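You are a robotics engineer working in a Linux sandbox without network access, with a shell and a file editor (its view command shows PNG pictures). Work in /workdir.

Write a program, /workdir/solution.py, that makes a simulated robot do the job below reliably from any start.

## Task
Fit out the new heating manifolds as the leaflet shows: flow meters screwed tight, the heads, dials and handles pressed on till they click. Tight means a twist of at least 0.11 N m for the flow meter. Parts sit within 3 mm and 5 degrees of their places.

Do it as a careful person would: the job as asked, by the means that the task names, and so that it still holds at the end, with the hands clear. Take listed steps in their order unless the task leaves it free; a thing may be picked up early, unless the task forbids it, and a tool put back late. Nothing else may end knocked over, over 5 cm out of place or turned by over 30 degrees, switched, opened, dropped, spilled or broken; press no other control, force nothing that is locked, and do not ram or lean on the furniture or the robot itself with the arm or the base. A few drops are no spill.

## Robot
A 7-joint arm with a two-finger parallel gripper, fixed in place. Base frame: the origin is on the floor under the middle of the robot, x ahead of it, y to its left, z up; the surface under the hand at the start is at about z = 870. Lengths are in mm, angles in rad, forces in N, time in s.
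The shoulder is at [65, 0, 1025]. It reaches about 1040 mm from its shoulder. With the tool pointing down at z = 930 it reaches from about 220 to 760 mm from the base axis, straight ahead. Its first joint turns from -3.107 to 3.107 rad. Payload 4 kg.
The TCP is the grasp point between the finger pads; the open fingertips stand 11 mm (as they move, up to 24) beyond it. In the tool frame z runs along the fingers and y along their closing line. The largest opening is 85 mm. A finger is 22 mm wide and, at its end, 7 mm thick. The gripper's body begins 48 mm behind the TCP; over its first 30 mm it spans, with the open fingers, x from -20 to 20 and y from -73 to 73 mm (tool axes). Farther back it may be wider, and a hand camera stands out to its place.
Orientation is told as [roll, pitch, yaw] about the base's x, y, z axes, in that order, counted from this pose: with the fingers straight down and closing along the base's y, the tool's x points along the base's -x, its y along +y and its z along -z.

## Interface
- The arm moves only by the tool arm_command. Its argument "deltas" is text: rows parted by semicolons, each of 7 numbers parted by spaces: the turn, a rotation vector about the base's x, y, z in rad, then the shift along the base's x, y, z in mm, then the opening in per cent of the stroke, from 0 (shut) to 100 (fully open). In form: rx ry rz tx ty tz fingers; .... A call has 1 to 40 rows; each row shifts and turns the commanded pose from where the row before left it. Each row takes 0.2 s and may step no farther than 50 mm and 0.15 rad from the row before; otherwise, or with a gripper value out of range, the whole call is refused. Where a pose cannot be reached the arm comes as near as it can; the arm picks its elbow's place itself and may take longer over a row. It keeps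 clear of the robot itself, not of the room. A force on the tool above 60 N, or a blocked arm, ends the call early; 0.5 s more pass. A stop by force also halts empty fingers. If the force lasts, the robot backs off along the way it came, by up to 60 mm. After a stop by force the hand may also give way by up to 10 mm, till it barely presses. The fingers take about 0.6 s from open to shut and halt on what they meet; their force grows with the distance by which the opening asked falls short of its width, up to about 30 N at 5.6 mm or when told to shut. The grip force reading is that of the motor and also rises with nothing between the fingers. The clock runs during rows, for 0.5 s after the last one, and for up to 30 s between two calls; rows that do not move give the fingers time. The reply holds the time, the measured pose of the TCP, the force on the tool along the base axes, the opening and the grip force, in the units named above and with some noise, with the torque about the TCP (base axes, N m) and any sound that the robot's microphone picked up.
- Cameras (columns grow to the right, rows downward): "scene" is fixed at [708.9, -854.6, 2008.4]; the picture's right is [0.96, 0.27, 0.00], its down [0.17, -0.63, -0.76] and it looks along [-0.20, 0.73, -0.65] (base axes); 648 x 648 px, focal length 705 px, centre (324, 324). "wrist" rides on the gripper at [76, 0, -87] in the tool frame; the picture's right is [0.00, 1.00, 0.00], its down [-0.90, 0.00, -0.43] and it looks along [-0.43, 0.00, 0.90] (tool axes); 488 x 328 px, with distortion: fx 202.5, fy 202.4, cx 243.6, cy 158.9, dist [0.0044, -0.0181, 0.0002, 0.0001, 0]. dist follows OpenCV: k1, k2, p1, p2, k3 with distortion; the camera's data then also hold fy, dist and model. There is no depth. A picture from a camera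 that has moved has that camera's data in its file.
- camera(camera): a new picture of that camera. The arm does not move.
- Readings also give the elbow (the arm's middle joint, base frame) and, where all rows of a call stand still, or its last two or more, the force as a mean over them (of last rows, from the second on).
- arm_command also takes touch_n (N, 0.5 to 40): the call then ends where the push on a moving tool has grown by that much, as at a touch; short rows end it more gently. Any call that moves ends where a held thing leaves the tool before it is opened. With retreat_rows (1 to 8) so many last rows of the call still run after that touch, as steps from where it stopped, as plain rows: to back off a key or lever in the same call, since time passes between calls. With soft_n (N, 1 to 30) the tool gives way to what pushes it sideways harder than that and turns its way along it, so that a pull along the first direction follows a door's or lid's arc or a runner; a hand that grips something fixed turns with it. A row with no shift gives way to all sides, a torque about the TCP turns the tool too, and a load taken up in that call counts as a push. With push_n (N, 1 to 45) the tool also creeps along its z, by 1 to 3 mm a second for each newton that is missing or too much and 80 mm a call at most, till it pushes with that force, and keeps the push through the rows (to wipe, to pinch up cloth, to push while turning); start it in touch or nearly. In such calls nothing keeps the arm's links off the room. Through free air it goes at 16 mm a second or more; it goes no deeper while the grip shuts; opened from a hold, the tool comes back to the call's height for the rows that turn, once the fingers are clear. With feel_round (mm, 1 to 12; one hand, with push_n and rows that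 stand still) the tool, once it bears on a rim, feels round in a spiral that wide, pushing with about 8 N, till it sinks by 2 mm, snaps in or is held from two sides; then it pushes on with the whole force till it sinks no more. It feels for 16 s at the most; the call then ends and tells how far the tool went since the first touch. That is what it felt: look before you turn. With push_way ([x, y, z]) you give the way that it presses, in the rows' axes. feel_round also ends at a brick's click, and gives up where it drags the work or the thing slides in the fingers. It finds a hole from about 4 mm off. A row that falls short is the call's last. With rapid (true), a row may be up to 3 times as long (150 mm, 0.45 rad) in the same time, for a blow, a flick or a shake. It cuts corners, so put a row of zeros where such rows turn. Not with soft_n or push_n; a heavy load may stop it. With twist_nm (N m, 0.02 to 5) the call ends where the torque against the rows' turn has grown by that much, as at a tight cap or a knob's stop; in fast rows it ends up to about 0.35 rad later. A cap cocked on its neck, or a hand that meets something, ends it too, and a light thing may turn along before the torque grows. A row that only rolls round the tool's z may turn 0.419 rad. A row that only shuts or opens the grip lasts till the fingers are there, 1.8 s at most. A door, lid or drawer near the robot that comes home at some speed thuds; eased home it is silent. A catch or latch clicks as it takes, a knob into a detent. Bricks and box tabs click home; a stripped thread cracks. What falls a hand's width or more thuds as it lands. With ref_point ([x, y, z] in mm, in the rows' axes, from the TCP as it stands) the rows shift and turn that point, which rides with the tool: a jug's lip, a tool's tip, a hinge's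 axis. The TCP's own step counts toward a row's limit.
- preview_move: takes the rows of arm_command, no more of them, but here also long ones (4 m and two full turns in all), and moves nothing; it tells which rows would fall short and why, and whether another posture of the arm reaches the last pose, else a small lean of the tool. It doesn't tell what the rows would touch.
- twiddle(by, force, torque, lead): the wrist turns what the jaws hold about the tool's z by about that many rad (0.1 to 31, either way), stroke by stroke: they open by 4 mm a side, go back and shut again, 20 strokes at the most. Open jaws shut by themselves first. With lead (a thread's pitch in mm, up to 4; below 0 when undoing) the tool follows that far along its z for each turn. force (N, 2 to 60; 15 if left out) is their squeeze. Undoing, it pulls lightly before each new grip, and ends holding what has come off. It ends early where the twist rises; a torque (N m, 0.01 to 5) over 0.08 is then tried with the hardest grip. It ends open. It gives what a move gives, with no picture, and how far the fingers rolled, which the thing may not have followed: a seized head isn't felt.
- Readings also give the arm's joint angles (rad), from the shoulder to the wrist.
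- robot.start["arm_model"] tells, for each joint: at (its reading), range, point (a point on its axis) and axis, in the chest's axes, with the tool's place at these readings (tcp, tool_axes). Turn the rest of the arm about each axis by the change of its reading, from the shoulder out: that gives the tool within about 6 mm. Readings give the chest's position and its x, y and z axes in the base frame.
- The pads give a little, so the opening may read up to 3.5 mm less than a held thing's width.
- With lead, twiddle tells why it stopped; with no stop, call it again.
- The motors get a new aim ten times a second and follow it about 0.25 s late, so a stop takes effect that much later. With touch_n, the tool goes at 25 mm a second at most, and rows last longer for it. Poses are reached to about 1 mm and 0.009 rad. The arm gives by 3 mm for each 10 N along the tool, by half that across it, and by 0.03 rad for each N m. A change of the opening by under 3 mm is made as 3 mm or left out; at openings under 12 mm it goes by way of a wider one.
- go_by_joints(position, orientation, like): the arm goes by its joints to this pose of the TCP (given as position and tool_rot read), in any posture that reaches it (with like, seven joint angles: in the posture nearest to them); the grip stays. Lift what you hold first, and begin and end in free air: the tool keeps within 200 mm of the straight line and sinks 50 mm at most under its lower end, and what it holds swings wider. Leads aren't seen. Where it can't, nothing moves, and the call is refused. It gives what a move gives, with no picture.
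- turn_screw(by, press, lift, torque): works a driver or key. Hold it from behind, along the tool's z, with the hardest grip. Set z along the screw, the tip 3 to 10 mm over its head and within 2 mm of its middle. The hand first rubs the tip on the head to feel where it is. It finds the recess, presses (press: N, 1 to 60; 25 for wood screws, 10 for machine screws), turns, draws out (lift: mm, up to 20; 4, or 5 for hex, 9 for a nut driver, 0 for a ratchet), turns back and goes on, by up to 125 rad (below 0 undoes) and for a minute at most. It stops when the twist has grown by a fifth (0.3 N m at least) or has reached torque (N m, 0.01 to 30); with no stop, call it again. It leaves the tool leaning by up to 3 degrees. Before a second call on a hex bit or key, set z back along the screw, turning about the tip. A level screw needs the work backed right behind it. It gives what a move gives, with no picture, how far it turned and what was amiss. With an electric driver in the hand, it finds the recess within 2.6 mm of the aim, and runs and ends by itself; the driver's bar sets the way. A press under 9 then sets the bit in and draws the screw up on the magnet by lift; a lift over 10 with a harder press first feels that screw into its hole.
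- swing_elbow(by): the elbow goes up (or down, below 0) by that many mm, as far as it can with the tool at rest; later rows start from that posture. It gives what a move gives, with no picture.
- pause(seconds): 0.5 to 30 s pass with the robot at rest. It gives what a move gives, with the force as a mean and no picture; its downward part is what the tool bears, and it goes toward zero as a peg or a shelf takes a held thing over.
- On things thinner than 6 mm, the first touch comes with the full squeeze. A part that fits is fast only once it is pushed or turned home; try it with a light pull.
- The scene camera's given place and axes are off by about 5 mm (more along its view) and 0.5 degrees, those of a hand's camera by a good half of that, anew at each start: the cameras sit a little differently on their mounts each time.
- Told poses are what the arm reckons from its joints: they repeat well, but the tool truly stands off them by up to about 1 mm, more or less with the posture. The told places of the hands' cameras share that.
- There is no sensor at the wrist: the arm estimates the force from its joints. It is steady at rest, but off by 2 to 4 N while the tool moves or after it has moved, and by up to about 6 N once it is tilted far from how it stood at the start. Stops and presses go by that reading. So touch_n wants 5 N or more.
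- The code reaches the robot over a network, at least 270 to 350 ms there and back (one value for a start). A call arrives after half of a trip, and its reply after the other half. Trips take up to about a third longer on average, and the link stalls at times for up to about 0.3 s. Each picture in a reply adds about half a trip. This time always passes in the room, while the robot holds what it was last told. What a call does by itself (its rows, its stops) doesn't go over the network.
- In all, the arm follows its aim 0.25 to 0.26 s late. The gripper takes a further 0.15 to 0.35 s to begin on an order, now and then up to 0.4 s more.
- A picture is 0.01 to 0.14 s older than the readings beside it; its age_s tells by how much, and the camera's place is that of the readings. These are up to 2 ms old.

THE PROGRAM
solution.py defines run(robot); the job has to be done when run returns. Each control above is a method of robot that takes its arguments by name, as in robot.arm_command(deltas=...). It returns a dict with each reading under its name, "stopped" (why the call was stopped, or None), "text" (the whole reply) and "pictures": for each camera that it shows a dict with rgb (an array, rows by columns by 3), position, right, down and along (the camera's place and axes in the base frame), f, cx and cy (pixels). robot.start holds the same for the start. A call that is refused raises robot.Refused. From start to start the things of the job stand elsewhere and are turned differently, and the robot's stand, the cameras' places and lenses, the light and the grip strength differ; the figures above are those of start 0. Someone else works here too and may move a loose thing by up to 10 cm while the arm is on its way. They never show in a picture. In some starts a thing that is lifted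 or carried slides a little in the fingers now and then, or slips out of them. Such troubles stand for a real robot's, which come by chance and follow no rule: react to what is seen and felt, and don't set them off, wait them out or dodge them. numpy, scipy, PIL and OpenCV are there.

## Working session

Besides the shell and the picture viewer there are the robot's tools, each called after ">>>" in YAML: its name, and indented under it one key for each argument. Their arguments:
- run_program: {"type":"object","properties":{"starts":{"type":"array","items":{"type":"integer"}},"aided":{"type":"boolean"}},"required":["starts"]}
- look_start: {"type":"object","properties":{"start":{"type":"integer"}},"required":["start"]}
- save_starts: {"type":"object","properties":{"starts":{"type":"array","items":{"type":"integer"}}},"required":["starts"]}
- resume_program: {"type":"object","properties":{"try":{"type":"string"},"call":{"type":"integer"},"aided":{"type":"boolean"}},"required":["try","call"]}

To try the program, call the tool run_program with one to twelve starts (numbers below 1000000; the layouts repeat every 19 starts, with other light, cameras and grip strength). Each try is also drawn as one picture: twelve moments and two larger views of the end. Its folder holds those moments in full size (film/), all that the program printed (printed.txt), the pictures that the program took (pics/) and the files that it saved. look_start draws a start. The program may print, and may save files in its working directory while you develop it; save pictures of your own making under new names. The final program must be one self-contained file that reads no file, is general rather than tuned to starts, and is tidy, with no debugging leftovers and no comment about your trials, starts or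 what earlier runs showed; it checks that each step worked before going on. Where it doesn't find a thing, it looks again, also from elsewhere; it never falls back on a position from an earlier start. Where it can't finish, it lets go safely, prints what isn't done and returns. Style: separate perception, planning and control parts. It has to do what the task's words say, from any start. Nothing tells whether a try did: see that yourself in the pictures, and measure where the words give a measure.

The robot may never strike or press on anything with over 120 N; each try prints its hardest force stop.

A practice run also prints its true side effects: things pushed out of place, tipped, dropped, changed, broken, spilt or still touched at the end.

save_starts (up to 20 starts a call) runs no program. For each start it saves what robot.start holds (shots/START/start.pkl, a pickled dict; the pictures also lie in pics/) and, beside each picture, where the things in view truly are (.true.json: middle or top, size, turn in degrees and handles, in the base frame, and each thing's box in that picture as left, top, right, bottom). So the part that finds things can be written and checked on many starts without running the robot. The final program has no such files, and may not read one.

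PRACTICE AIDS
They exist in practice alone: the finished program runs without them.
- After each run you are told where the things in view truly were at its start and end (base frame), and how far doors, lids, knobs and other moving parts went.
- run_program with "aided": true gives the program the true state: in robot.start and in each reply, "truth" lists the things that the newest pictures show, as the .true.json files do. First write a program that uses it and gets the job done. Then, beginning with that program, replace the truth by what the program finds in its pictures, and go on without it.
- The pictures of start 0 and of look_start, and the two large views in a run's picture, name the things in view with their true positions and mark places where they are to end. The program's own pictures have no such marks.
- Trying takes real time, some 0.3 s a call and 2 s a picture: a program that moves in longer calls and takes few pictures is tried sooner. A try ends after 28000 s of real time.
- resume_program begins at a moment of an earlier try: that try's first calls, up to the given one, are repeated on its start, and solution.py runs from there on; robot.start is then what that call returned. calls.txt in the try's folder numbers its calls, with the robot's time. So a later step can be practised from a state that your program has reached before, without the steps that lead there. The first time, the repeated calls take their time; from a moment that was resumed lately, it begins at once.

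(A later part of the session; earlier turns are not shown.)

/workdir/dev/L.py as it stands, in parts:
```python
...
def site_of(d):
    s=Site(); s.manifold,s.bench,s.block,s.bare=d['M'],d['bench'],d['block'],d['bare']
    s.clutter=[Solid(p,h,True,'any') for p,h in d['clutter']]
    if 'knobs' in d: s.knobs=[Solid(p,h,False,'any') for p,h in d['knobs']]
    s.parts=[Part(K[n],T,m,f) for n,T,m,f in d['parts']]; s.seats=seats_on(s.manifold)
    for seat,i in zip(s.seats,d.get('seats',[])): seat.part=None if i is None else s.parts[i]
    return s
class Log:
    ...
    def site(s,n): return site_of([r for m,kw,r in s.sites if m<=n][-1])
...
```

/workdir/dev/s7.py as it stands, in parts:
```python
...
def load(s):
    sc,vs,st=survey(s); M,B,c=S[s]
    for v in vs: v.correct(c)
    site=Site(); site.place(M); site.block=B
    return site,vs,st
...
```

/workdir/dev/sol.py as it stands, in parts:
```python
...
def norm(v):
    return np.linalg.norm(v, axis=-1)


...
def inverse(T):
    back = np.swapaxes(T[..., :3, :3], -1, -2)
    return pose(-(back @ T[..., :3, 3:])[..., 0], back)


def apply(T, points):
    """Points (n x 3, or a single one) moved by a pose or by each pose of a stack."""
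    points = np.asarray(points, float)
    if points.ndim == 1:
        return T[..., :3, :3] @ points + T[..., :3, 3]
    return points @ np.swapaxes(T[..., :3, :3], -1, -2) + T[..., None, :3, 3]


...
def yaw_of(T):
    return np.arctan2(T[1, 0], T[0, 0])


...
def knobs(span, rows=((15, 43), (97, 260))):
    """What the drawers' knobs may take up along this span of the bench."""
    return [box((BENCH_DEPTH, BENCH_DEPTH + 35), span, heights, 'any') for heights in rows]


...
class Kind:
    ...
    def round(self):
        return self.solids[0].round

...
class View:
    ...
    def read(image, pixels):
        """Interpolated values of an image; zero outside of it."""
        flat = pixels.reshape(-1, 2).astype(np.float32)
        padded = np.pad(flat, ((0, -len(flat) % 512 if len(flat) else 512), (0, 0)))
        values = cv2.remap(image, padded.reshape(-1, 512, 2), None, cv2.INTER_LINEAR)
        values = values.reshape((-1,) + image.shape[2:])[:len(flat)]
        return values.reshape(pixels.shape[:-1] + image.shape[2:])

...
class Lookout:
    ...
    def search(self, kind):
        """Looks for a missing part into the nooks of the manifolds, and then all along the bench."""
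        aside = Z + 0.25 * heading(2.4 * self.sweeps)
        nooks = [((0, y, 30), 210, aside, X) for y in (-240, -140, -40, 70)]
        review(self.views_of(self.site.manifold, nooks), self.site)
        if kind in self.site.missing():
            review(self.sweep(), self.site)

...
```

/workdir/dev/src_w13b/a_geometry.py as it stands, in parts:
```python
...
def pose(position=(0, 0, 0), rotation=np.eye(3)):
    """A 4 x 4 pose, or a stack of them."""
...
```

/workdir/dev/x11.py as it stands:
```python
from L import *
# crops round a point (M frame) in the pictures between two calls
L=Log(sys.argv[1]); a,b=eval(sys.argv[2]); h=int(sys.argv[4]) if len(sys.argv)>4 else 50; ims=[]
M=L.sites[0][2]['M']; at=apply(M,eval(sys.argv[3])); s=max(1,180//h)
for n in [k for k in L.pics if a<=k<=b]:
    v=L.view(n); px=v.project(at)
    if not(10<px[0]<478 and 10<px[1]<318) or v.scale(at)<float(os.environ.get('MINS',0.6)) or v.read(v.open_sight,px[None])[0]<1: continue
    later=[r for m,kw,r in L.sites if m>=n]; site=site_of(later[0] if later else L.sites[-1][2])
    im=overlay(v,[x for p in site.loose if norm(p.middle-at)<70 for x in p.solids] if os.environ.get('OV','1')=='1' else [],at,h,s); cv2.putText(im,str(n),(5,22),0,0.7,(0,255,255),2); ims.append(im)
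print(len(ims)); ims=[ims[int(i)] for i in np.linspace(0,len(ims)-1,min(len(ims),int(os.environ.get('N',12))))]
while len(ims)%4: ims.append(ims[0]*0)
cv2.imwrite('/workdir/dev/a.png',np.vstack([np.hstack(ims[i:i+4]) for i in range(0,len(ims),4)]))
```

```bash
cd /workdir/dev; export OMP_NUM_THREADS=1; grep -c PRACTICE ../runs/029_*/trace.txt | tr '\n' ' '; echo; grep -h "TROUBLE\|ROUND\|SEARCH\|NONE\|SHOVE\|SHORT\|ROUGH\|TRAWL\|NOGRASP\|CRASH\|END\|False\|NOADJ\|NOCATCH" ../runs/029_start15/trace.txt | sed 's/TROUBLE in advance/T/' | cut -c1-170
```

```text
../runs/029_start11/trace.txt:17 ../runs/029_start12/trace.txt:13 ../runs/029_start13/trace.txt:12 ../runs/029_start14/trace.txt:10 ../runs/029_start15/trace.txt:17 ../runs/029_start16/trace.txt:18 ../runs/029_start4/trace.txt:7 ../runs/029_start5/trace.txt:10 
109 268s   T Slip PRACTICE DROP at [51, -83, 138] ['carry', '_dropping_ferry']
148 360s   T Slip PRACTICE DROP at [42, -133, 146] ['carry', '_dropping_ferry']
154 372s   ROUND valve insert  insert[-95,116,19] t0 m0.75; insert[111,-92,10] t90 m0.72; insert[189,-136,10] t90 m0.83
259 626s   T Slip PRACTICE DROP at [42, -182, 137] ['carry', '_dropping_ferry']
264 635s   ROUND valve insert  insert[139,-400,11] t79 m0.70; insert[104,-141,10] t90 m0.82
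302 719s   T Slip PRACTICE DROP at [49, -184, 133] ['carry', '_dropping_ferry']
309 730s   ROUND valve insert  insert[139,-400,11] t79 m0.70; insert[267,-138,11] t79 m0.69
341 800s   T Trouble the valve insert is not where it was at [185, -189, 132] []
354 825s   ROUND valve insert LOST insert[231,190,10] t90 m0.39
360 835s   T Trouble the valve insert is not where it was at [152, 121, 114] []
366 845s   T Trouble the valve insert is not where it was at [175, -204, 147] []
379 871s   ROUND valve insert LOST insert[231,190,10] t90 m0.40
385 882s   T Trouble the valve insert is not where it was at [151, 120, 114] []
391 892s   T Trouble the valve insert is not where it was at [175, -205, 147] []
404 918s   ROUND valve insert LOST insert[231,191,10] t90 m0.39
410 928s   T Trouble the valve insert is not where it was at [152, 122, 114] []
416 937s   T Trouble the valve insert is not where it was at [175, -204, 147] []
429 965s   ROUND valve insert LOST insert[230,193,10] t90 m0.39
463 1038s SEARCH valve insert insert[230,193,10] t90 m0.39
476 1074s   T Trouble the valve insert is not where it was at [209, 205, 91] ['take']
489 1100s   ROUND valve insert  insert[264,-141,11] t79 m0.79
494 1109s plan insert[285,-143,10] t90 m0.67 TRUE[-16.2,-6.7,0.0] t78 NONE 1.2s
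494 1109s   SHOVE None 0.5s
494 1109s   T Trouble no grip on the valve insert at [176, -179, 156] []
498 1116s plan insert[285,-143,10] t90 m0.67 TRUE[-16.2,-6.7,0.0] t78 NONE 1.1s
498 1116s   SHOVE None 0.4s
498 1116s   T Trouble no grip on the valve insert at [174, -153, 143] []
502 1122s plan insert[285,-143,10] t90 m0.67 TRUE[-16.2,-6.7,0.0] t78 NONE 1.1s
502 1122s   SHOVE None 0.4s
502 1122s   T Trouble no grip on the valve insert at [174, -153, 143] []
520 1169s   T Slip PRACTICE DROP at [42, -83, 151] ['carry', '_dropping_ferry']
525 1179s   ROUND valve head  head[-30,-595,19] t90 m0.85; head[2,-471,19] t90 m0.81; head[203,-201,19] t90 m0.95; head[42,-84,98] t0 m0.89
541 1221s   T Slip PRACTICE DROP at [42, -84, 160] ['carry', '_dropping_ferry']
545 1227s   ROUND valve head  head[-30,-595,19] t90 m0.85; head[2,-471,19] t90 m0.81; head[203,-201,19] t90 m0.95; head[43,-84,98] t0 m0.91
560 1262s   T Slip PRACTICE DROP at [71, -83, 156] ['carry', '_dropping_ferry']
570 1294s   ROUND valve head  head[-30,-595,19] t90 m0.85; head[2,-471,19] t90 m0.81; head[202,-200,19] t90 m0.92; head[50,-85,98] t20 m0.88
608 1393s   SHORT 1  14.0 0.01 [-0.44, 0.47, -0.67, 1.41, 0.3, 1.36, -0.5]
611 1398s   SHORT 2  12.4 0.02 [-0.04, 0.38, -0.01, 1.44, -0.0, 1.31, -0.24]
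611 1398s   T Trouble the hand did not get there at [43, -82, 158] ['carry', '_dropping_ferry']
612 1400s   SHORT 1  13.9 0.02 [-0.04, 0.38, -0.01, 1.38, 0.0, 1.39, -0.24]
638 1468s   T Slip PRACTICE DROP at [44, -83, 165] ['carry', '_dropping_ferry']
648 1509s   ROUND valve head LOST head[-30,-595,19] t90 m0.85; head[2,-471,19] t90 m0.81; head[-2,-67,32] t90 m0.37; head[-3,-78,72] t105 m0.78; head[29,-77,82] t76 m0.51
648 1509s TRAWL 4
755 1748s   T Slip PRACTICE DROP at [41, -132, 180] ['carry', '_dropping_ferry']
762 1766s   ROUND valve head  head[2,-471,19] t90 m0.86; head[-3,-78,72] t104 m0.94; head[110,-156,24] t0 m0.65
849 1970s   T Slip the part slipped out of the fingers at [107, -172, 146] ['carry', '_dropping_ferry']
856 1981s   ROUND valve head  head[2,-471,19] t90 m0.86; head[111,-105,27] t180 m0.78
920 2120s   T Slip PRACTICE DROP at [-6, -40, 140] ['carry', '_dropping_ferry']
928 2134s   ROUND flow meter  meter[68,352,14] t98 m0.89; meter[104,257,14] t98 m0.93; meter[-17,369,14] t98 m0.85; meter[203,-40,14] t99 m0.93
942 2162s   T Slip the part slipped out of the fingers at [92, 219, 75] ['carry', '_dropping_ferry']
951 2176s   ROUND flow meter  meter[68,352,14] t98 m0.89; meter[-17,369,14] t98 m0.85; meter[203,-40,14] t99 m0.93; meter[218,252,14] t99 m0.95
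1086 2560s   T Slip PRACTICE DROP at [-42, -108, 183] ['carry', '_dropping_ferry']
1092 2570s   ROUND flow meter  meter[69,351,14] t99 m0.81; meter[59,-420,14] t98 m0.85; meter[-7,-3,29] t73 m0.86
1214 2928s   T Slip PRACTICE DROP at [-14, -159, 169] ['carry', '_dropping_ferry']
1221 2938s   ROUND flow meter  meter[69,351,14] t99 m0.81; meter[141,-164,14] t99 m0.88
1314 3236s   T Slip PRACTICE DROP at [-2, -261, 118] ['carry', '_dropping_ferry']
1326 3256s   ROUND flow meter LOST 
1326 3256s TRAWL 3
1335 3282s   NOCATCH TRUE[75.2,-84.0,10.6] t0 w0.0
1337 3286s   NOGRASP
1337 3286s TRAWL 11
1344 3297s   NOCATCH TRUE[50.5,0.3,12.5] t0 w0.0
1346 3300s   NOGRASP
1382 3371s SEARCH flow meter 
1416 3445s SEARCH flow meter 
1416 3445s TRAWL 11
1424 3469s   NOCATCH TRUE[50.5,0.3,12.5] t0 w0.0
1426 3473s   NOGRASP
1426 3473s TRAWL 3
1433 3484s   NOCATCH TRUE[75.4,-83.7,11.1] t0 w0.0
1435 3488s   NOGRASP
1435 3488s TRAWL 13
1442 3500s   NOCATCH TRUE[-57.5,0.4,12.6] t0 w0.0
1444 3503s   NOGRASP
1444 3503s TRAWL 12
1451 3515s   NOCATCH TRUE[-57.6,-83.6,12.6] t0 w0.0
1453 3518s   NOGRASP
1453 3518s TRAWL 15
1460 3529s   NOCATCH TRUE[-122.5,0.4,12.6] t0 w0.0
1462 3533s   NOGRASP
1462 3533s TRAWL 14
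1469 3544s   NOCATCH TRUE[-122.6,-83.6,12.6] t0 w0.0
1471 3548s   NOGRASP
1506 3614s SEARCH flow meter 
1523 3650s   T Slip PRACTICE DROP at [41, 0, 141] ['carry', '_dropping_ferry']
1528 3658s   ROUND blue dial  blue dial[41,3,94] t0 m0.92
1585 3770s   T Trouble the blue handle is not where it was at [101, -15, 148] []
1622 3851s   T Slip PRACTICE DROP at [49, 66, 122] ['carry', '_dropping_ferry']
1628 3860s   ROUND blue handle  blue handle[202,-16,7] t90 m0.93
1714 4035s   T Slip PRACTICE DROP at [35, 66, 140] ['carry', '_dropping_ferry']
1720 4044s   ROUND red handle  red handle[176,39,7] t90 m0.94
1763 4141s   T Slip PRACTICE DROP at [-41, 65, 134] ['carry', '_dropping_ferry']
1774 4160s   ROUND red handle LOST 
1774 4160s TRAWL 15
1780 4174s   NOCATCH TRUE[0.1,84.4,10.8] t0 w0.0
1782 4177s   NOGRASP
1818 4242s SEARCH red handle 
1858 4321s SEARCH red handle 
1858 4321s TRAWL 15
1866 4345s   NOCATCH TRUE[0.2,84.4,10.6] t0 w0.0
1868 4348s   NOGRASP
1868 4348s TRAWL 11
1875 4361s   NOCATCH TRUE[273.3,84.7,12.0] t0 w0.0
1877 4365s   NOGRASP
1877 4365s TRAWL 3
1884 4376s   NOCATCH TRUE[298.4,-1.9,8.7] t0 w0.0
1886 4380s   NOGRASP
1924 4451s SEARCH red handle 
1974 4558s SEARCH valve insert 
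2011 4638s SEARCH valve insert insert[220,191,20] t3 m0.41
2011 4638s TRAWL 3
2019 4663s   NOCATCH TRUE[50.4,0.1,15.7] t0 w0.0
2021 4666s   NOGRASP
2021 4666s TRAWL 11
2028 4677s   NOCATCH TRUE[25.0,84.3,17.8] t0 w0.0
2030 4681s   NOGRASP
2030 4681s TRAWL 15
2037 4693s   NOCATCH TRUE[-147.6,84.2,17.8] t0 w0.0
2039 4697s   NOGRASP
2047 4713s   T Trouble the valve insert is not where it was at [144, 239, 137] []
2057 4732s   ROUND valve insert LOST insert[222,194,11] t79 m0.36
2063 4743s   T Trouble the valve insert is not where it was at [139, 204, 133] []
2069 4754s   ROUND valve insert  insert[268,-146,11] t79 m0.83
2074 4766s   T Trouble the valve insert is not where it was at [176, -204, 146] []
2088 4791s   ROUND valve insert LOST insert[230,192,10] t90 m0.41
2094 4800s   T Trouble the valve insert is not where it was at [152, 123, 114] []
2100 4809s   T Trouble the valve insert is not where it was at [176, -205, 147] []
2113 4833s   ROUND valve insert LOST insert[230,189,10] t90 m0.41
2119 4844s   T Trouble the valve insert is not where it was at [151, 119, 113] []
2125 4854s   T Trouble the valve insert is not where it was at [175, -203, 147] []
2138 4879s   ROUND valve insert LOST 
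2171 4949s SEARCH valve insert insert[219,189,11] t79 m0.39
2177 4976s   T Trouble the valve insert is not where it was at [131, 136, 118] []
2183 4986s   T Trouble the valve insert is not where it was at [174, -203, 147] []
2196 5010s   ROUND valve insert LOST 
2235 5085s SEARCH flow meter 
2272 5171s SEARCH flow meter 
2272 5171s TRAWL 11
2280 5204s   NOCATCH TRUE[50.5,0.4,12.5] t0 w0.0
2282 5208s   NOGRASP
2282 5208s TRAWL 3
2289 5220s   NOCATCH TRUE[75.2,-84.0,10.5] t0 w0.0
2291 5223s   NOGRASP
2291 5223s TRAWL 15
2298 5235s   NOCATCH TRUE[-64.5,0.6,33.6] t1 w0.0
2300 5239s   NOGRASP
2337 5307s SEARCH flow meter 
2375 5396s SEARCH red handle 
2411 5480s SEARCH red handle 
2411 5480s TRAWL 15
2419 5514s   NOCATCH TRUE[0.7,84.4,10.6] t0 w0.0
2421 5518s   NOGRASP
2421 5518s TRAWL 11
2428 5530s   NOCATCH TRUE[273.1,85.6,10.6] t0 w0.0
2430 5534s   NOGRASP
2430 5534s TRAWL 3
2437 5545s   NOCATCH TRUE[298.4,1.4,8.0] t0 w0.0
2439 5549s   NOGRASP
2475 5616s SEARCH red handle 
2488 5660s END cpu 589 ['valve insert', 'valve head', 'flow meter', 'red handle']
```

```bash
cd /workdir/dev; tail -60 ../runs/029_start16/trace.txt | grep -v "seat [0-9]* True" | sed 's/TROUBLE in advance/T/' | cut -c1-170
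```

```text
1632 4132s plan blue handle[57,-422,15] t0 m0.91 TRUE[0.2,0.2,0.0] t0 c0.8 w16/32 sl0 lean0 -> fit0 [42, 65] 0.1s
1640 4147s   caught TRUE[0.7,-0.3,-0.0] t0 w16.1
1645 4160s   T Slip PRACTICE DROP at [42, 65, 145] ['carry', '_dropping_ferry']
1650 4169s   ROUND blue handle  blue handle[41,66,71] t4 m0.96
1656 4182s plan blue handle[42,66,76] t4 m0.78 TRUE[1.0,0.1,5.7] t0 c8.3 w54/59 sl0 lean4 -> flat0 [58, -420] 1.6s
1665 4207s   caught TRUE[0.8,-1.2,-0.5] t0 w54.5
1670 4220s   inhand same TRUE[0.8,0.9,0.5] t5
1672 4226s   lowered 1.6 snap
1677 4233s plan blue handle[58,-419,15] t0 m0.91 TRUE[0.4,0.7,0.0] t0 c0.8 w16/32 sl0 lean0 -> fit0 [42, 65] 0.2s
1689 4264s   caught TRUE[0.1,0.7,0.0] t0 w16.1
1694 4276s   inhand same TRUE[-0.9,0.2,0.1] t0
1696 4282s   lowered 0.2 
1698 4286s   press_on True -1.2 snap 
1705 4297s plan red handle[157,-321,7] t90 m0.95 TRUE[1.1,0.9,0.0] t90 c6.8 w54/70 sl45 lean45 -> flat0 [58, -420] 0.3s
1714 4315s   caught TRUE[-0.8,-1.0,-0.8] t90 w54.1
1719 4326s   inhand same TRUE[0.0,-0.1,-0.4] t0
1721 4332s   lowered -0.3 snap
1727 4342s plan red handle[58,-420,15] t0 m0.92 TRUE[0.7,0.7,0.0] t0 c0.8 w16/32 sl0 lean0 -> fit0 [-42, 65] 0.2s
1735 4356s   caught TRUE[0.8,-1.0,0.0] t0 w16.1
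1740 4372s   T Slip PRACTICE DROP at [-42, 64, 141] ['carry', '_dropping_ferry']
1751 4390s   ROUND red handle LOST 
1751 4390s TRAWL 15
1759 4410s   NOCATCH TRUE[1.3,84.6,11.2] t0 w0.0
1761 4414s   NOGRASP
1796 4484s SEARCH red handle 
1831 4555s SEARCH red handle 
1831 4555s TRAWL 15
1838 4573s   NOCATCH TRUE[0.6,84.6,10.9] t0 w0.0
1840 4576s   NOGRASP
1878 4647s SEARCH red handle 
1927 4758s SEARCH red handle 
1964 4828s SEARCH red handle 
1964 4828s TRAWL 15
1972 4848s   NOCATCH TRUE[1.1,84.6,11.1] t0 w0.0
1974 4852s   NOGRASP
2013 4926s SEARCH red handle 
2026 4958s END cpu 363 ['red handle']
```

```bash
cd /workdir/dev; export OMP_NUM_THREADS=1; N=8 python x11.py 29_15 "300,505" "(268,-146,11)" 60; cp a.png b.png; cat > tr1.py <<'E'
from L import *
L=Log(sys.argv[1]); Mi=inverse(L.sites[0][2]['M']); a,b=eval(sys.argv[2]); w=sys.argv[3]; seen={}
for n in L.pics:
    if a<=n<=b:
        for t in L.calls[n][2].get('truth') or []:
            if w in t['name'] and 'centre' in t:
                k=(tuple(apply(Mi,t['centre']).round().astype(int).tolist()),t.get('tilt'),round((t['yaw']+np.degrees(yaw_of(Mi)))%180)); seen.setdefault(k,[]).append(n)
for k,v in seen.items(): print(k,v[:8],len(v))
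E
python tr1.py 29_16 "1738,2026" handle;  python tr1.py 29_15 "300,2488" insert | tail -4
```

```text
41
((-244, -71, -817), 90, 63) [1745, 1747, 1749, 1751, 1765, 1767, 1769, 1771] 96
((43, 66, 79), 0, 90) [1745, 1747, 1749, 1751, 1765, 1767, 1769, 1771] 96
((42, -133, 76), 0, 43) [307, 309, 311, 314, 321, 334, 338, 341] 489
((42, -183, 76), 0, 34) [334, 338, 341, 347, 350, 352, 354, 357] 484
((42, -83, 76), 2, 125) [622, 624, 630] 3
((42, -83, 76), 0, 123) [642, 644, 646, 648, 668, 672, 678, 686] 404
```

View /workdir/dev/b.png

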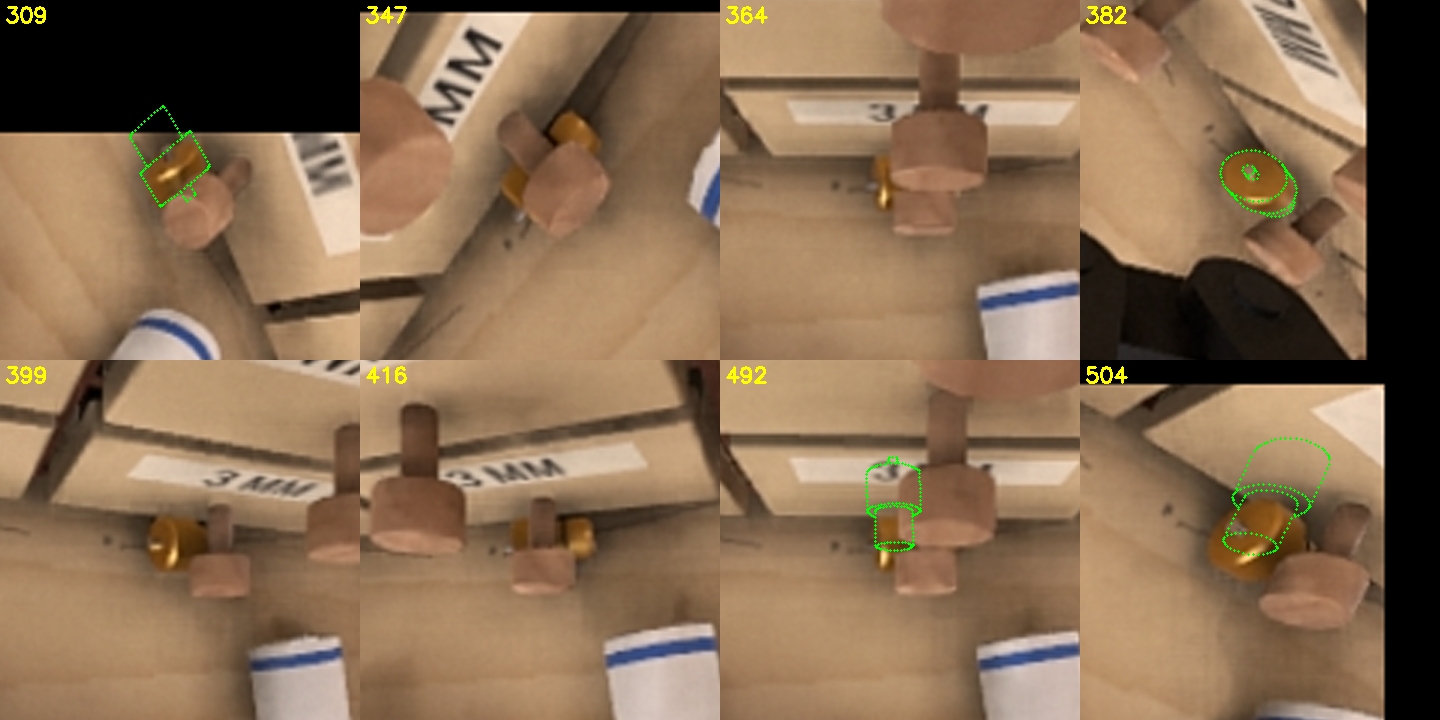

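```bash
cd /workdir/dev; cat > sl1.py <<'E'
import re,glob,numpy as np,sys
rows=[];runs=0
for d in sorted(glob.glob('/workdir/runs/02[2-9]_*')+glob.glob('/workdir/runs/0[3-9]*_*')):
    try: lines=open(d+'/trace.txt').read().split('\n')
    except: continue
    if not any(' END ' in l for l in lines): continue
    runs+=1
    for i,l in enumerate(lines):
        if 'slipped out' not in l: continue
        plan=[x for x in lines[:i] if ' plan ' in x][-1]; kind=re.search(r'plan (\w* ?\w+)\[',plan).group(1)
        src=eval(re.search(r'(\[.*?\])',plan).group(1)); at=np.array(eval(re.search(r'at (\[.*?\])',l).group(1)))
        before=set(re.findall(kind+r'(\[[-\d,]*\])',' '.join(lines[max(0,i-400):i])))
        nxt=[x for x in lines[i+1:i+3] if 'ROUND' in x]
        c=[np.array(eval(p)) for p in re.findall(r'(\[[-\d,]*\]) t',nxt[0])] if nxt else []
        c=[p for p in c if all(np.linalg.norm(p-eval(b))>6 for b in before)] or c
        p=min(c,key=lambda p:np.linalg.norm((p-at)[:2])) if c and 'LOST' not in nxt[0] else None
        rows.append((kind.split()[-1],d[-12:],src,at.tolist(),None if p is None else p.tolist(),None if p is None else int(np.linalg.norm((p-at)[:2])),re.search(r'-> (\w+)',plan).group(1), 'take' if 'take' in l else ''))
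print(runs,len(rows))
for r in sorted(rows): print(*[str(x).replace(' ','') for x in r])
E
python sl1.py
```

```text
54 82
dial /025_start81 [63,168,33] [-42,0,136] None None fit0 
dial 025_start126 [-63,396,7] [-14,382,73] [-28,392,7] 17 flat90 
handle /024_start90 [-2,-541,15] [-2,-541,133] [-3,-540,15] 1 fit0 
handle /025_start81 [-17,-449,7] [26,-448,75] [84,-417,7] 65 flat0 
handle 025_start126 [59,-419,15] [142,-89,72] [138,-127,15] 38 fit0 
handle 025_start134 [160,-120,15] [160,-120,74] [163,-118,15] 3 fit0 take
handle 025_start141 [81,-329,7] [131,-348,67] [123,-358,7] 12 flat90 
handle 027_start207 [45,-420,7] [73,-416,63] [84,-392,7] 26 flat90 
handle 028_start210 [41,-418,16] [139,-100,73] [198,-97,12] 59 fit0 
handle 028_start210 [60,-420,16] [168,-129,77] [240,-92,12] 80 flat0 
handle 028_start211 [59,-421,15] [138,-129,71] [113,-153,7] 34 fit0 
handle 028_start211 [225,-621,7] [66,-430,83] [76,-465,15] 36 flat90 
handle 028_start212 [18,-369,7] [21,-371,50] [28,-372,7] 7 flat90 take
handle 028_start212 [28,-372,7] [31,-375,69] [26,-371,7] 6 flat90 take
handle 028_start221 [59,-420,14] [126,-259,72] [109,-303,6] 47 fit0 
handle s/026_start2 [60,-420,16] [137,-41,72] [146,-70,16] 30 fit0 
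handle s/029_start5 [-99,84,15] [134,-222,79] [174,-128,7] 102 flat90 
head /024_start76 [161,-199,24] [150,-201,195] [150,-449,19] 248 fit0 
head /024_start81 [120,-421,25] [55,-312,190] None None fit0 
head /024_start81 [163,-120,20] [162,-130,134] [189,-78,20] 58 flat0 
head /024_start81 [167,-123,20] [109,-101,236] [166,-99,27] 57 flat90 
head /024_start81 [189,-78,20] [184,-87,60] [205,-60,20] 34 flat0 take
head /024_start90 [-92,-352,19] [-72,-706,134] [-67,-703,24] 5 flat0 
head /024_start90 [-63,-702,24] [81,-315,185] [197,-526,19] 240 fit0 
head /025_start81 [242,-463,20] [176,-469,89] [99,-259,20] 223 flat0 
head /026_start10 [-56,-461,18] [83,-471,89] None None flat0 
head /026_start10 [83,-567,18] [76,-574,70] None None flat0 take
head /029_start13 [160,-360,24] [150,-247,86] [183,-237,19] 34 fit0 
head /029_start15 [159,-79,24] [107,-172,146] [111,-105,27] 67 fit0 
head 024_start126 [-61,-560,24] [-4,-471,164] [-24,-413,19] 61 fit0 
head 024_start126 [174,-212,19] [-66,-567,135] None None flat0 
head 025_start126 [-55,-583,19] [45,-647,71] [23,-508,19] 140 flat0 
head 025_start126 [57,-639,19] [56,-631,64] [53,-647,19] 16 flat0 take
head 025_start134 [39,-421,19] [63,-414,83] [123,-489,19] 96 flat0 
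head 025_start134 [63,-407,19] [72,-396,82] None None flat0 
head 025_start141 [147,-199,19] [156,-233,79] [182,-220,19] 29 flat90 
head 025_start142 [17,-416,20] [94,-426,97] [5,-393,20] 94 flat0 
head 028_start210 [16,-332,24] [134,-200,88] [223,-150,20] 102 flat90 
head 028_start210 [63,-408,20] [73,-404,81] [-28,-301,62] 144 flat0 
head 028_start211 [59,-540,24] [118,-186,89] [108,-183,19] 10 fit0 
head 028_start211 [97,-409,19] [76,-426,93] [-88,-407,19] 165 flat0 
head 028_start212 [-17,-479,19] [43,-479,89] [159,-410,19] 134 flat0 
head s/026_start2 [59,-419,25] [129,-353,87] None None fit0 
head s/026_start2 [161,-261,25] [138,-213,88] None None fit0 
head s/026_start7 [159,-162,25] [160,-162,88] None None fit0 
head s/029_start5 [172,-412,27] [168,-420,82] [49,-206,110] 244 flat90 take
head s/029_start5 [243,-463,19] [173,-451,81] None None flat0 
insert /025_start81 [64,227,30] [143,-18,86] [170,-7,11] 29 fit0 
insert /025_start81 [226,152,19] [184,69,90] None None fit0 
insert /025_start81 [227,146,19] [217,145,74] [226,152,19] 11 fit0 take
insert /029_start13 [188,-79,10] [160,-361,73] [174,-410,10] 50 flat79 
insert /029_start16 [-100,-36,19] [-101,-36,73] [-100,-33,19] 3 fit0 take
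insert /029_start16 [226,166,19] [214,166,85] [123,181,19] 92 fit0 
insert 025_start134 [-104,216,19] [115,33,87] None None fit0 
insert 025_start136 [181,250,19] [182,249,63] [225,190,11] 73 fit0 take
insert s/026_start1 [-105,15,20] [106,-128,85] [105,-111,20] 17 fit0 
insert s/026_start1 [108,-53,12] [118,-5,74] [128,-29,12] 26 hole0 
insert s/026_start2 [-106,130,20] [85,-162,126] [128,-141,12] 47 fit0 
insert s/029_start4 [95,-192,19] [101,-208,89] [107,-204,19] 7 fit0 
insert s/029_start5 [177,-36,11] [173,-24,76] [185,-15,11] 15 hole0 take
meter /024_start81 [-57,-624,14] [-69,-631,133] [-8,-625,14] 61 hole0 
meter /024_start81 [-29,227,36] [1,87,205] [8,124,14] 37 fit0 
meter /024_start81 [129,-420,14] [135,-295,151] [100,-327,14] 47 hole0 
meter /025_start81 [-109,200,14] [133,-122,65] [228,-134,14] 95 flat98 
meter /026_start10 [-64,360,13] [-19,350,72] [-39,354,13] 20 hole0 
meter /029_start13 [-7,-214,27] [-12,-229,127] [-12,-225,33] 4 flat82 
meter /029_start14 [-10,-201,27] [-11,-216,67] [-11,-199,27] 17 flat104 take
meter /029_start14 [-10,-196,26] [-13,-229,134] [-10,-201,27] 28 flat107 
meter /029_start15 [104,257,14] [92,219,75] [218,252,14] 130 hole0 
meter 024_start126 [-56,-722,14] [16,-616,158] [0,-648,14] 35 hole0 
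meter 025_start126 [4,13,27] [84,-611,69] [186,-625,14] 102 flat98 
meter 025_start126 [64,227,36] [123,85,90] [116,120,23] 35 fit0 
meter 025_start134 [63,166,37] [125,24,90] [148,7,14] 28 fit0 
meter 025_start142 [147,300,14] [138,312,71] [114,293,14] 30 hole0 take
meter 027_start207 [-7,198,49] [137,52,90] [161,24,14] 36 fit0 
meter 028_start212 [-75,166,36] [134,-58,89] [175,5,14] 75 fit0 
meter 028_start212 [154,0,14] [154,16,74] [106,30,14] 50 hole0 take
meter 028_start212 [161,0,14] [161,14,60] [173,-6,14] 23 hole0 take
meter 028_start221 [36,-418,13] [134,-101,76] [212,-179,13] 110 hole0 
meter s/026_start1 [-74,226,37] [108,-6,90] [109,-24,15] 18 fit0 
meter s/026_start2 [63,167,36] [64,-21,163] [151,32,14] 101 fit0 
meter s/029_start5 [-30,226,37] [147,-118,89] [148,-95,23] 23 fit0 
```

```bash
cd /workdir/dev; export OMP_NUM_THREADS=1; cat > kn1.py <<'E'
from L import *
for f in sorted(glob.glob('setups/02*.pkl'))[::2]:
    s,r,pics,c=pickle.load(open(f,'rb')); site=site_of(r); Mi=inverse(site.manifold)
    print(f[7:-4],apply(Mi,site.bench[:3,3]).round(1)[0],[(int(apply(Mi,k.pose[:3,3])[1]),int(2*k.half[1])) for k in site.knobs[::2]])
E
python kn1.py; cat nk2.py; sed -n 1,60p src/a_geometry.py | grep -n "^def \|^class " ; grep -n "^def \|^class \|    def " src/a_geometry.py
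```

```text
020_19 -131.6 [(-803, 180), (-659, 32), (-534, 38), (-437, 36), (-399, 26), (-341, 36), (-243, 36), (-120, 34), (-23, 36), (71, 36), (169, 34), (244, 52)]
020_28 -132.0 [(-783, 178), (-577, 30), (-402, 36), (-265, 34), (-127, 34), (7, 32), (184, 34), (319, 36), (452, 38), (593, 32), (700, 54)]
020_34 -130.0 [(-781, 182), (-578, 32), (-458, 20), (-402, 40), (-266, 36), (-128, 36), (7, 32), (183, 32), (322, 38), (455, 32), (593, 36), (683, 88)]
020_36 -130.0 [(-671, 204), (-478, 34), (-302, 34), (-166, 34), (-29, 36), (107, 34), (282, 32), (420, 36), (553, 34), (692, 36), (799, 54)]
021_38 -130.1 [(-803, 180), (-658, 34), (-574, 22), (-534, 36), (-437, 34), (-340, 34), (-243, 34), (-119, 34), (-22, 36), (69, 42), (170, 34), (244, 56)]
021_42 -130.0 [(-781, 184), (-580, 34), (-403, 40), (-266, 34), (-128, 38), (6, 32), (183, 34), (320, 36), (455, 34), (593, 34), (681, 90)]
021_50 -130.1 [(-886, 172), (-678, 32), (-503, 38), (-365, 34), (-228, 36), (-91, 34), (84, 34), (221, 36), (363, 44), (494, 34)]
021_54 -131.9 [(-833, 178), (-628, 32), (-452, 40), (-315, 34), (-177, 34), (-40, 32), (135, 32), (271, 36), (406, 30), (545, 36), (637, 80)]
022_57 -130.1 [(-802, 182), (-658, 34), (-533, 40), (-437, 32), (-398, 30), (-340, 34), (-243, 36), (-120, 34), (-23, 38), (70, 40), (169, 34), (243, 56)]
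022_69 -131.9 [(-879, 184), (-677, 32), (-501, 36), (-363, 36), (-225, 36), (-89, 36), (85, 34), (223, 38), (357, 34), (496, 40), (619, 18)]
022_74 -132.0 [(-670, 202), (-476, 34), (-300, 38), (-164, 34), (-26, 34), (108, 32), (284, 36), (420, 36), (553, 38), (694, 36), (801, 54)]
from L import *
from collections import defaultdict
cases=pickle.load(open('nooks.pkl','rb'))
def bases():
    if not os.path.exists('bases.pkl'):
        out=[]
        for tag in ('26_1','26_2','26_3','26_6','26_7','26_8','26_9','26_10'):
            L=Log(tag); out.append(({k:v for k,v in L.start.items() if k not in('pictures','truth')},L.sites[0][2]))
        pickle.dump(out,open('bases.pkl','wb'))
    return pickle.load(open('bases.pkl','rb'))
B=bases(); kins=[Kinematics(b[0]) for b in B]
def case(i):
    name,n,T=cases[i]; kin=kins[i%len(B)]; site=site_of(B[i%len(B)][1]); site.parts=[]
    for seat in site.seats[:n]:
        p=Part(seat.kind,seat.pose,1,True); site.parts.append(p); seat.part=p
    part=Part(K[name],site.manifold@T,0.9); site.parts.append(part)
    seat=next(s for s in site.seats if s.kind is part.kind and s.part is None)
    return Planner(kin,site,Router(kin,site)),part,seat
if __name__=='__main__':
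    res=defaultdict(list); t=time.time()
    for i in eval(sys.argv[1]) if len(sys.argv)>1 else range(len(cases)):
        pl,part,seat=case(i); k=pl.pick(part,seat)
        res[part.kind.name].append('%d:%s'%(i,'N' if k is None else '%.0f'%k.cost+('r%.0f'%k.grip.cost if k.grip.rough else '')))
    for name,r in res.items(): print(name,sum('N' in x for x in r),'/',len(r),' '.join(r))
    print(time.time()-t)
29:def norm(v):
33:def unit(v):
37:def wrap(angle):
41:def circle(count):
45:def heading(angle):
50:def pose(position=(0, 0, 0), rotation=np.eye(3)):
59:def rotation_by(vector):
29:def norm(v):
33:def unit(v):
37:def wrap(angle):
41:def circle(count):
45:def heading(angle):
50:def pose(position=(0, 0, 0), rotation=np.eye(3)):
59:def rotation_by(vector):
64:def turn(axis, angle):
69:def frame(z_axis, x_hint):
76:def inverse(T):
81:def apply(T, points):
89:def shifted(T, offset):
93:def nudged(T, step, pivot=(0, 0, 0)):
99:def turn_between(a, b):
105:def yaw_of(T):
109:def angle_between(a, b):
113:def least(cost, starts, spread, rounds, count=36):
125:class Solid:
133:    def moved(self, T):
136:    def rounded(self, *bevels):
140:    def bounds(self):
144:    def local(self, points):
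147:    def distance(self, points):
157:    def entry(self, eye, rays):
173:    def edges(self, eye, spacing=2.0):
178:        def line(middle, axis):
205:    def patches(self, spacing):
207:        def cells(half):
230:    def outline(self):
239:    def skin(self, spacing):
241:        def steps(half):
257:def box(x, y, z, colour=''):
263:def rod(start, end, diameter, colour=''):
270:def post(diameter, bottom, top, colour='', at=(0, 0)):
274:def moved(solids, T):
278:def clearance(solids, points, reach=60.0):
293:def cast(solids, eye, rays):
299:def hidden(solids, eye, points, slack=0.5):
```

```bash
cd /workdir; ls; ls dev | head -150; wc -l dev/src/*.py
```

```text
dev
pics
runs
shots
solution.py
start0
L.py
a.png
a1.png
a1.py
a2.png
a2.py
a3.py
a4.py
a5.py
a6.py
b.png
b1.png
b1.py
b2.png
b2.py
b3.png
b3.py
b4.png
b4.py
b5.py
base.py
bases.pkl
brass.pkl
build.py
c1.py
c2.py
c3.py
c4.py
c5.npy
cal1.py
channel.pkl
col.py
collect.py
data.py
df1.py
df2.py
df3.py
df4.py
dr1.py
drops_026.pkl
droptest.py
e1.py
e10.py
e2.py
e3.py
e4.py
e5.py
e6.py
e7.py
e8.py
e9.py
ed.py
found.pkl
foundA.pkl
foundB.pkl
found_all.pkl
h1.py
h2.py
h3.py
i1.py
i2.py
i3.py
i4.py
i5.py
i6.py
ih0.pkl
ih1.pkl
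inhand.pkl
k1.py
k2.py
keep.txt
kn1.py
knobs.pkl
leaf0.png
lw1.py
lw2.py
m1.py
mk_setups.py
mont.py
nk1.py
nk2.py
nk3.py
nk4.py
nk5.py
nk6.py
nooks.pkl
o1.py
o1.txt
o2.py
o2.txt
o3.py
o4.py
p1.py
p2.py
pf.out
pf.py
pk1.py
pp1.py
pp2.py
pp3.py
pp4.py
props26.pkl
q1.py
q10.py
q11.py
q12.py
q13.py
q2.py
q3.py
q4.py
q5.py
q6.py
q7.py
q8.py
q9.py
rec.py
replay.py
room_only.py
s1.py
s10.py
s11.py
s12.py
s13.py
s14.py
s15.py
s2.py
s3.py
s4.py
s5.py
s6.py
s7.py
s8.py
s9.py
sc0.png
sc12.png
sc16.png
sc4.png
sc8.png
se0.pkl
se1.pkl
seat.pkl
setups
sites.pkl
sl1.py
sol.py
src
src_w10
src_w11a
src_w11b
src_w13a
   304 dev/src/a_geometry.py
   306 dev/src/b_models.py
   180 dev/src/c_view.py
   313 dev/src/d_site.py
   474 dev/src/e_parts.py
   281 dev/src/g_motion.py
   500 dev/src/h_grasp.py
   185 dev/src/j_arm.py
   542 dev/src/k_skills.py
  3085 total
```

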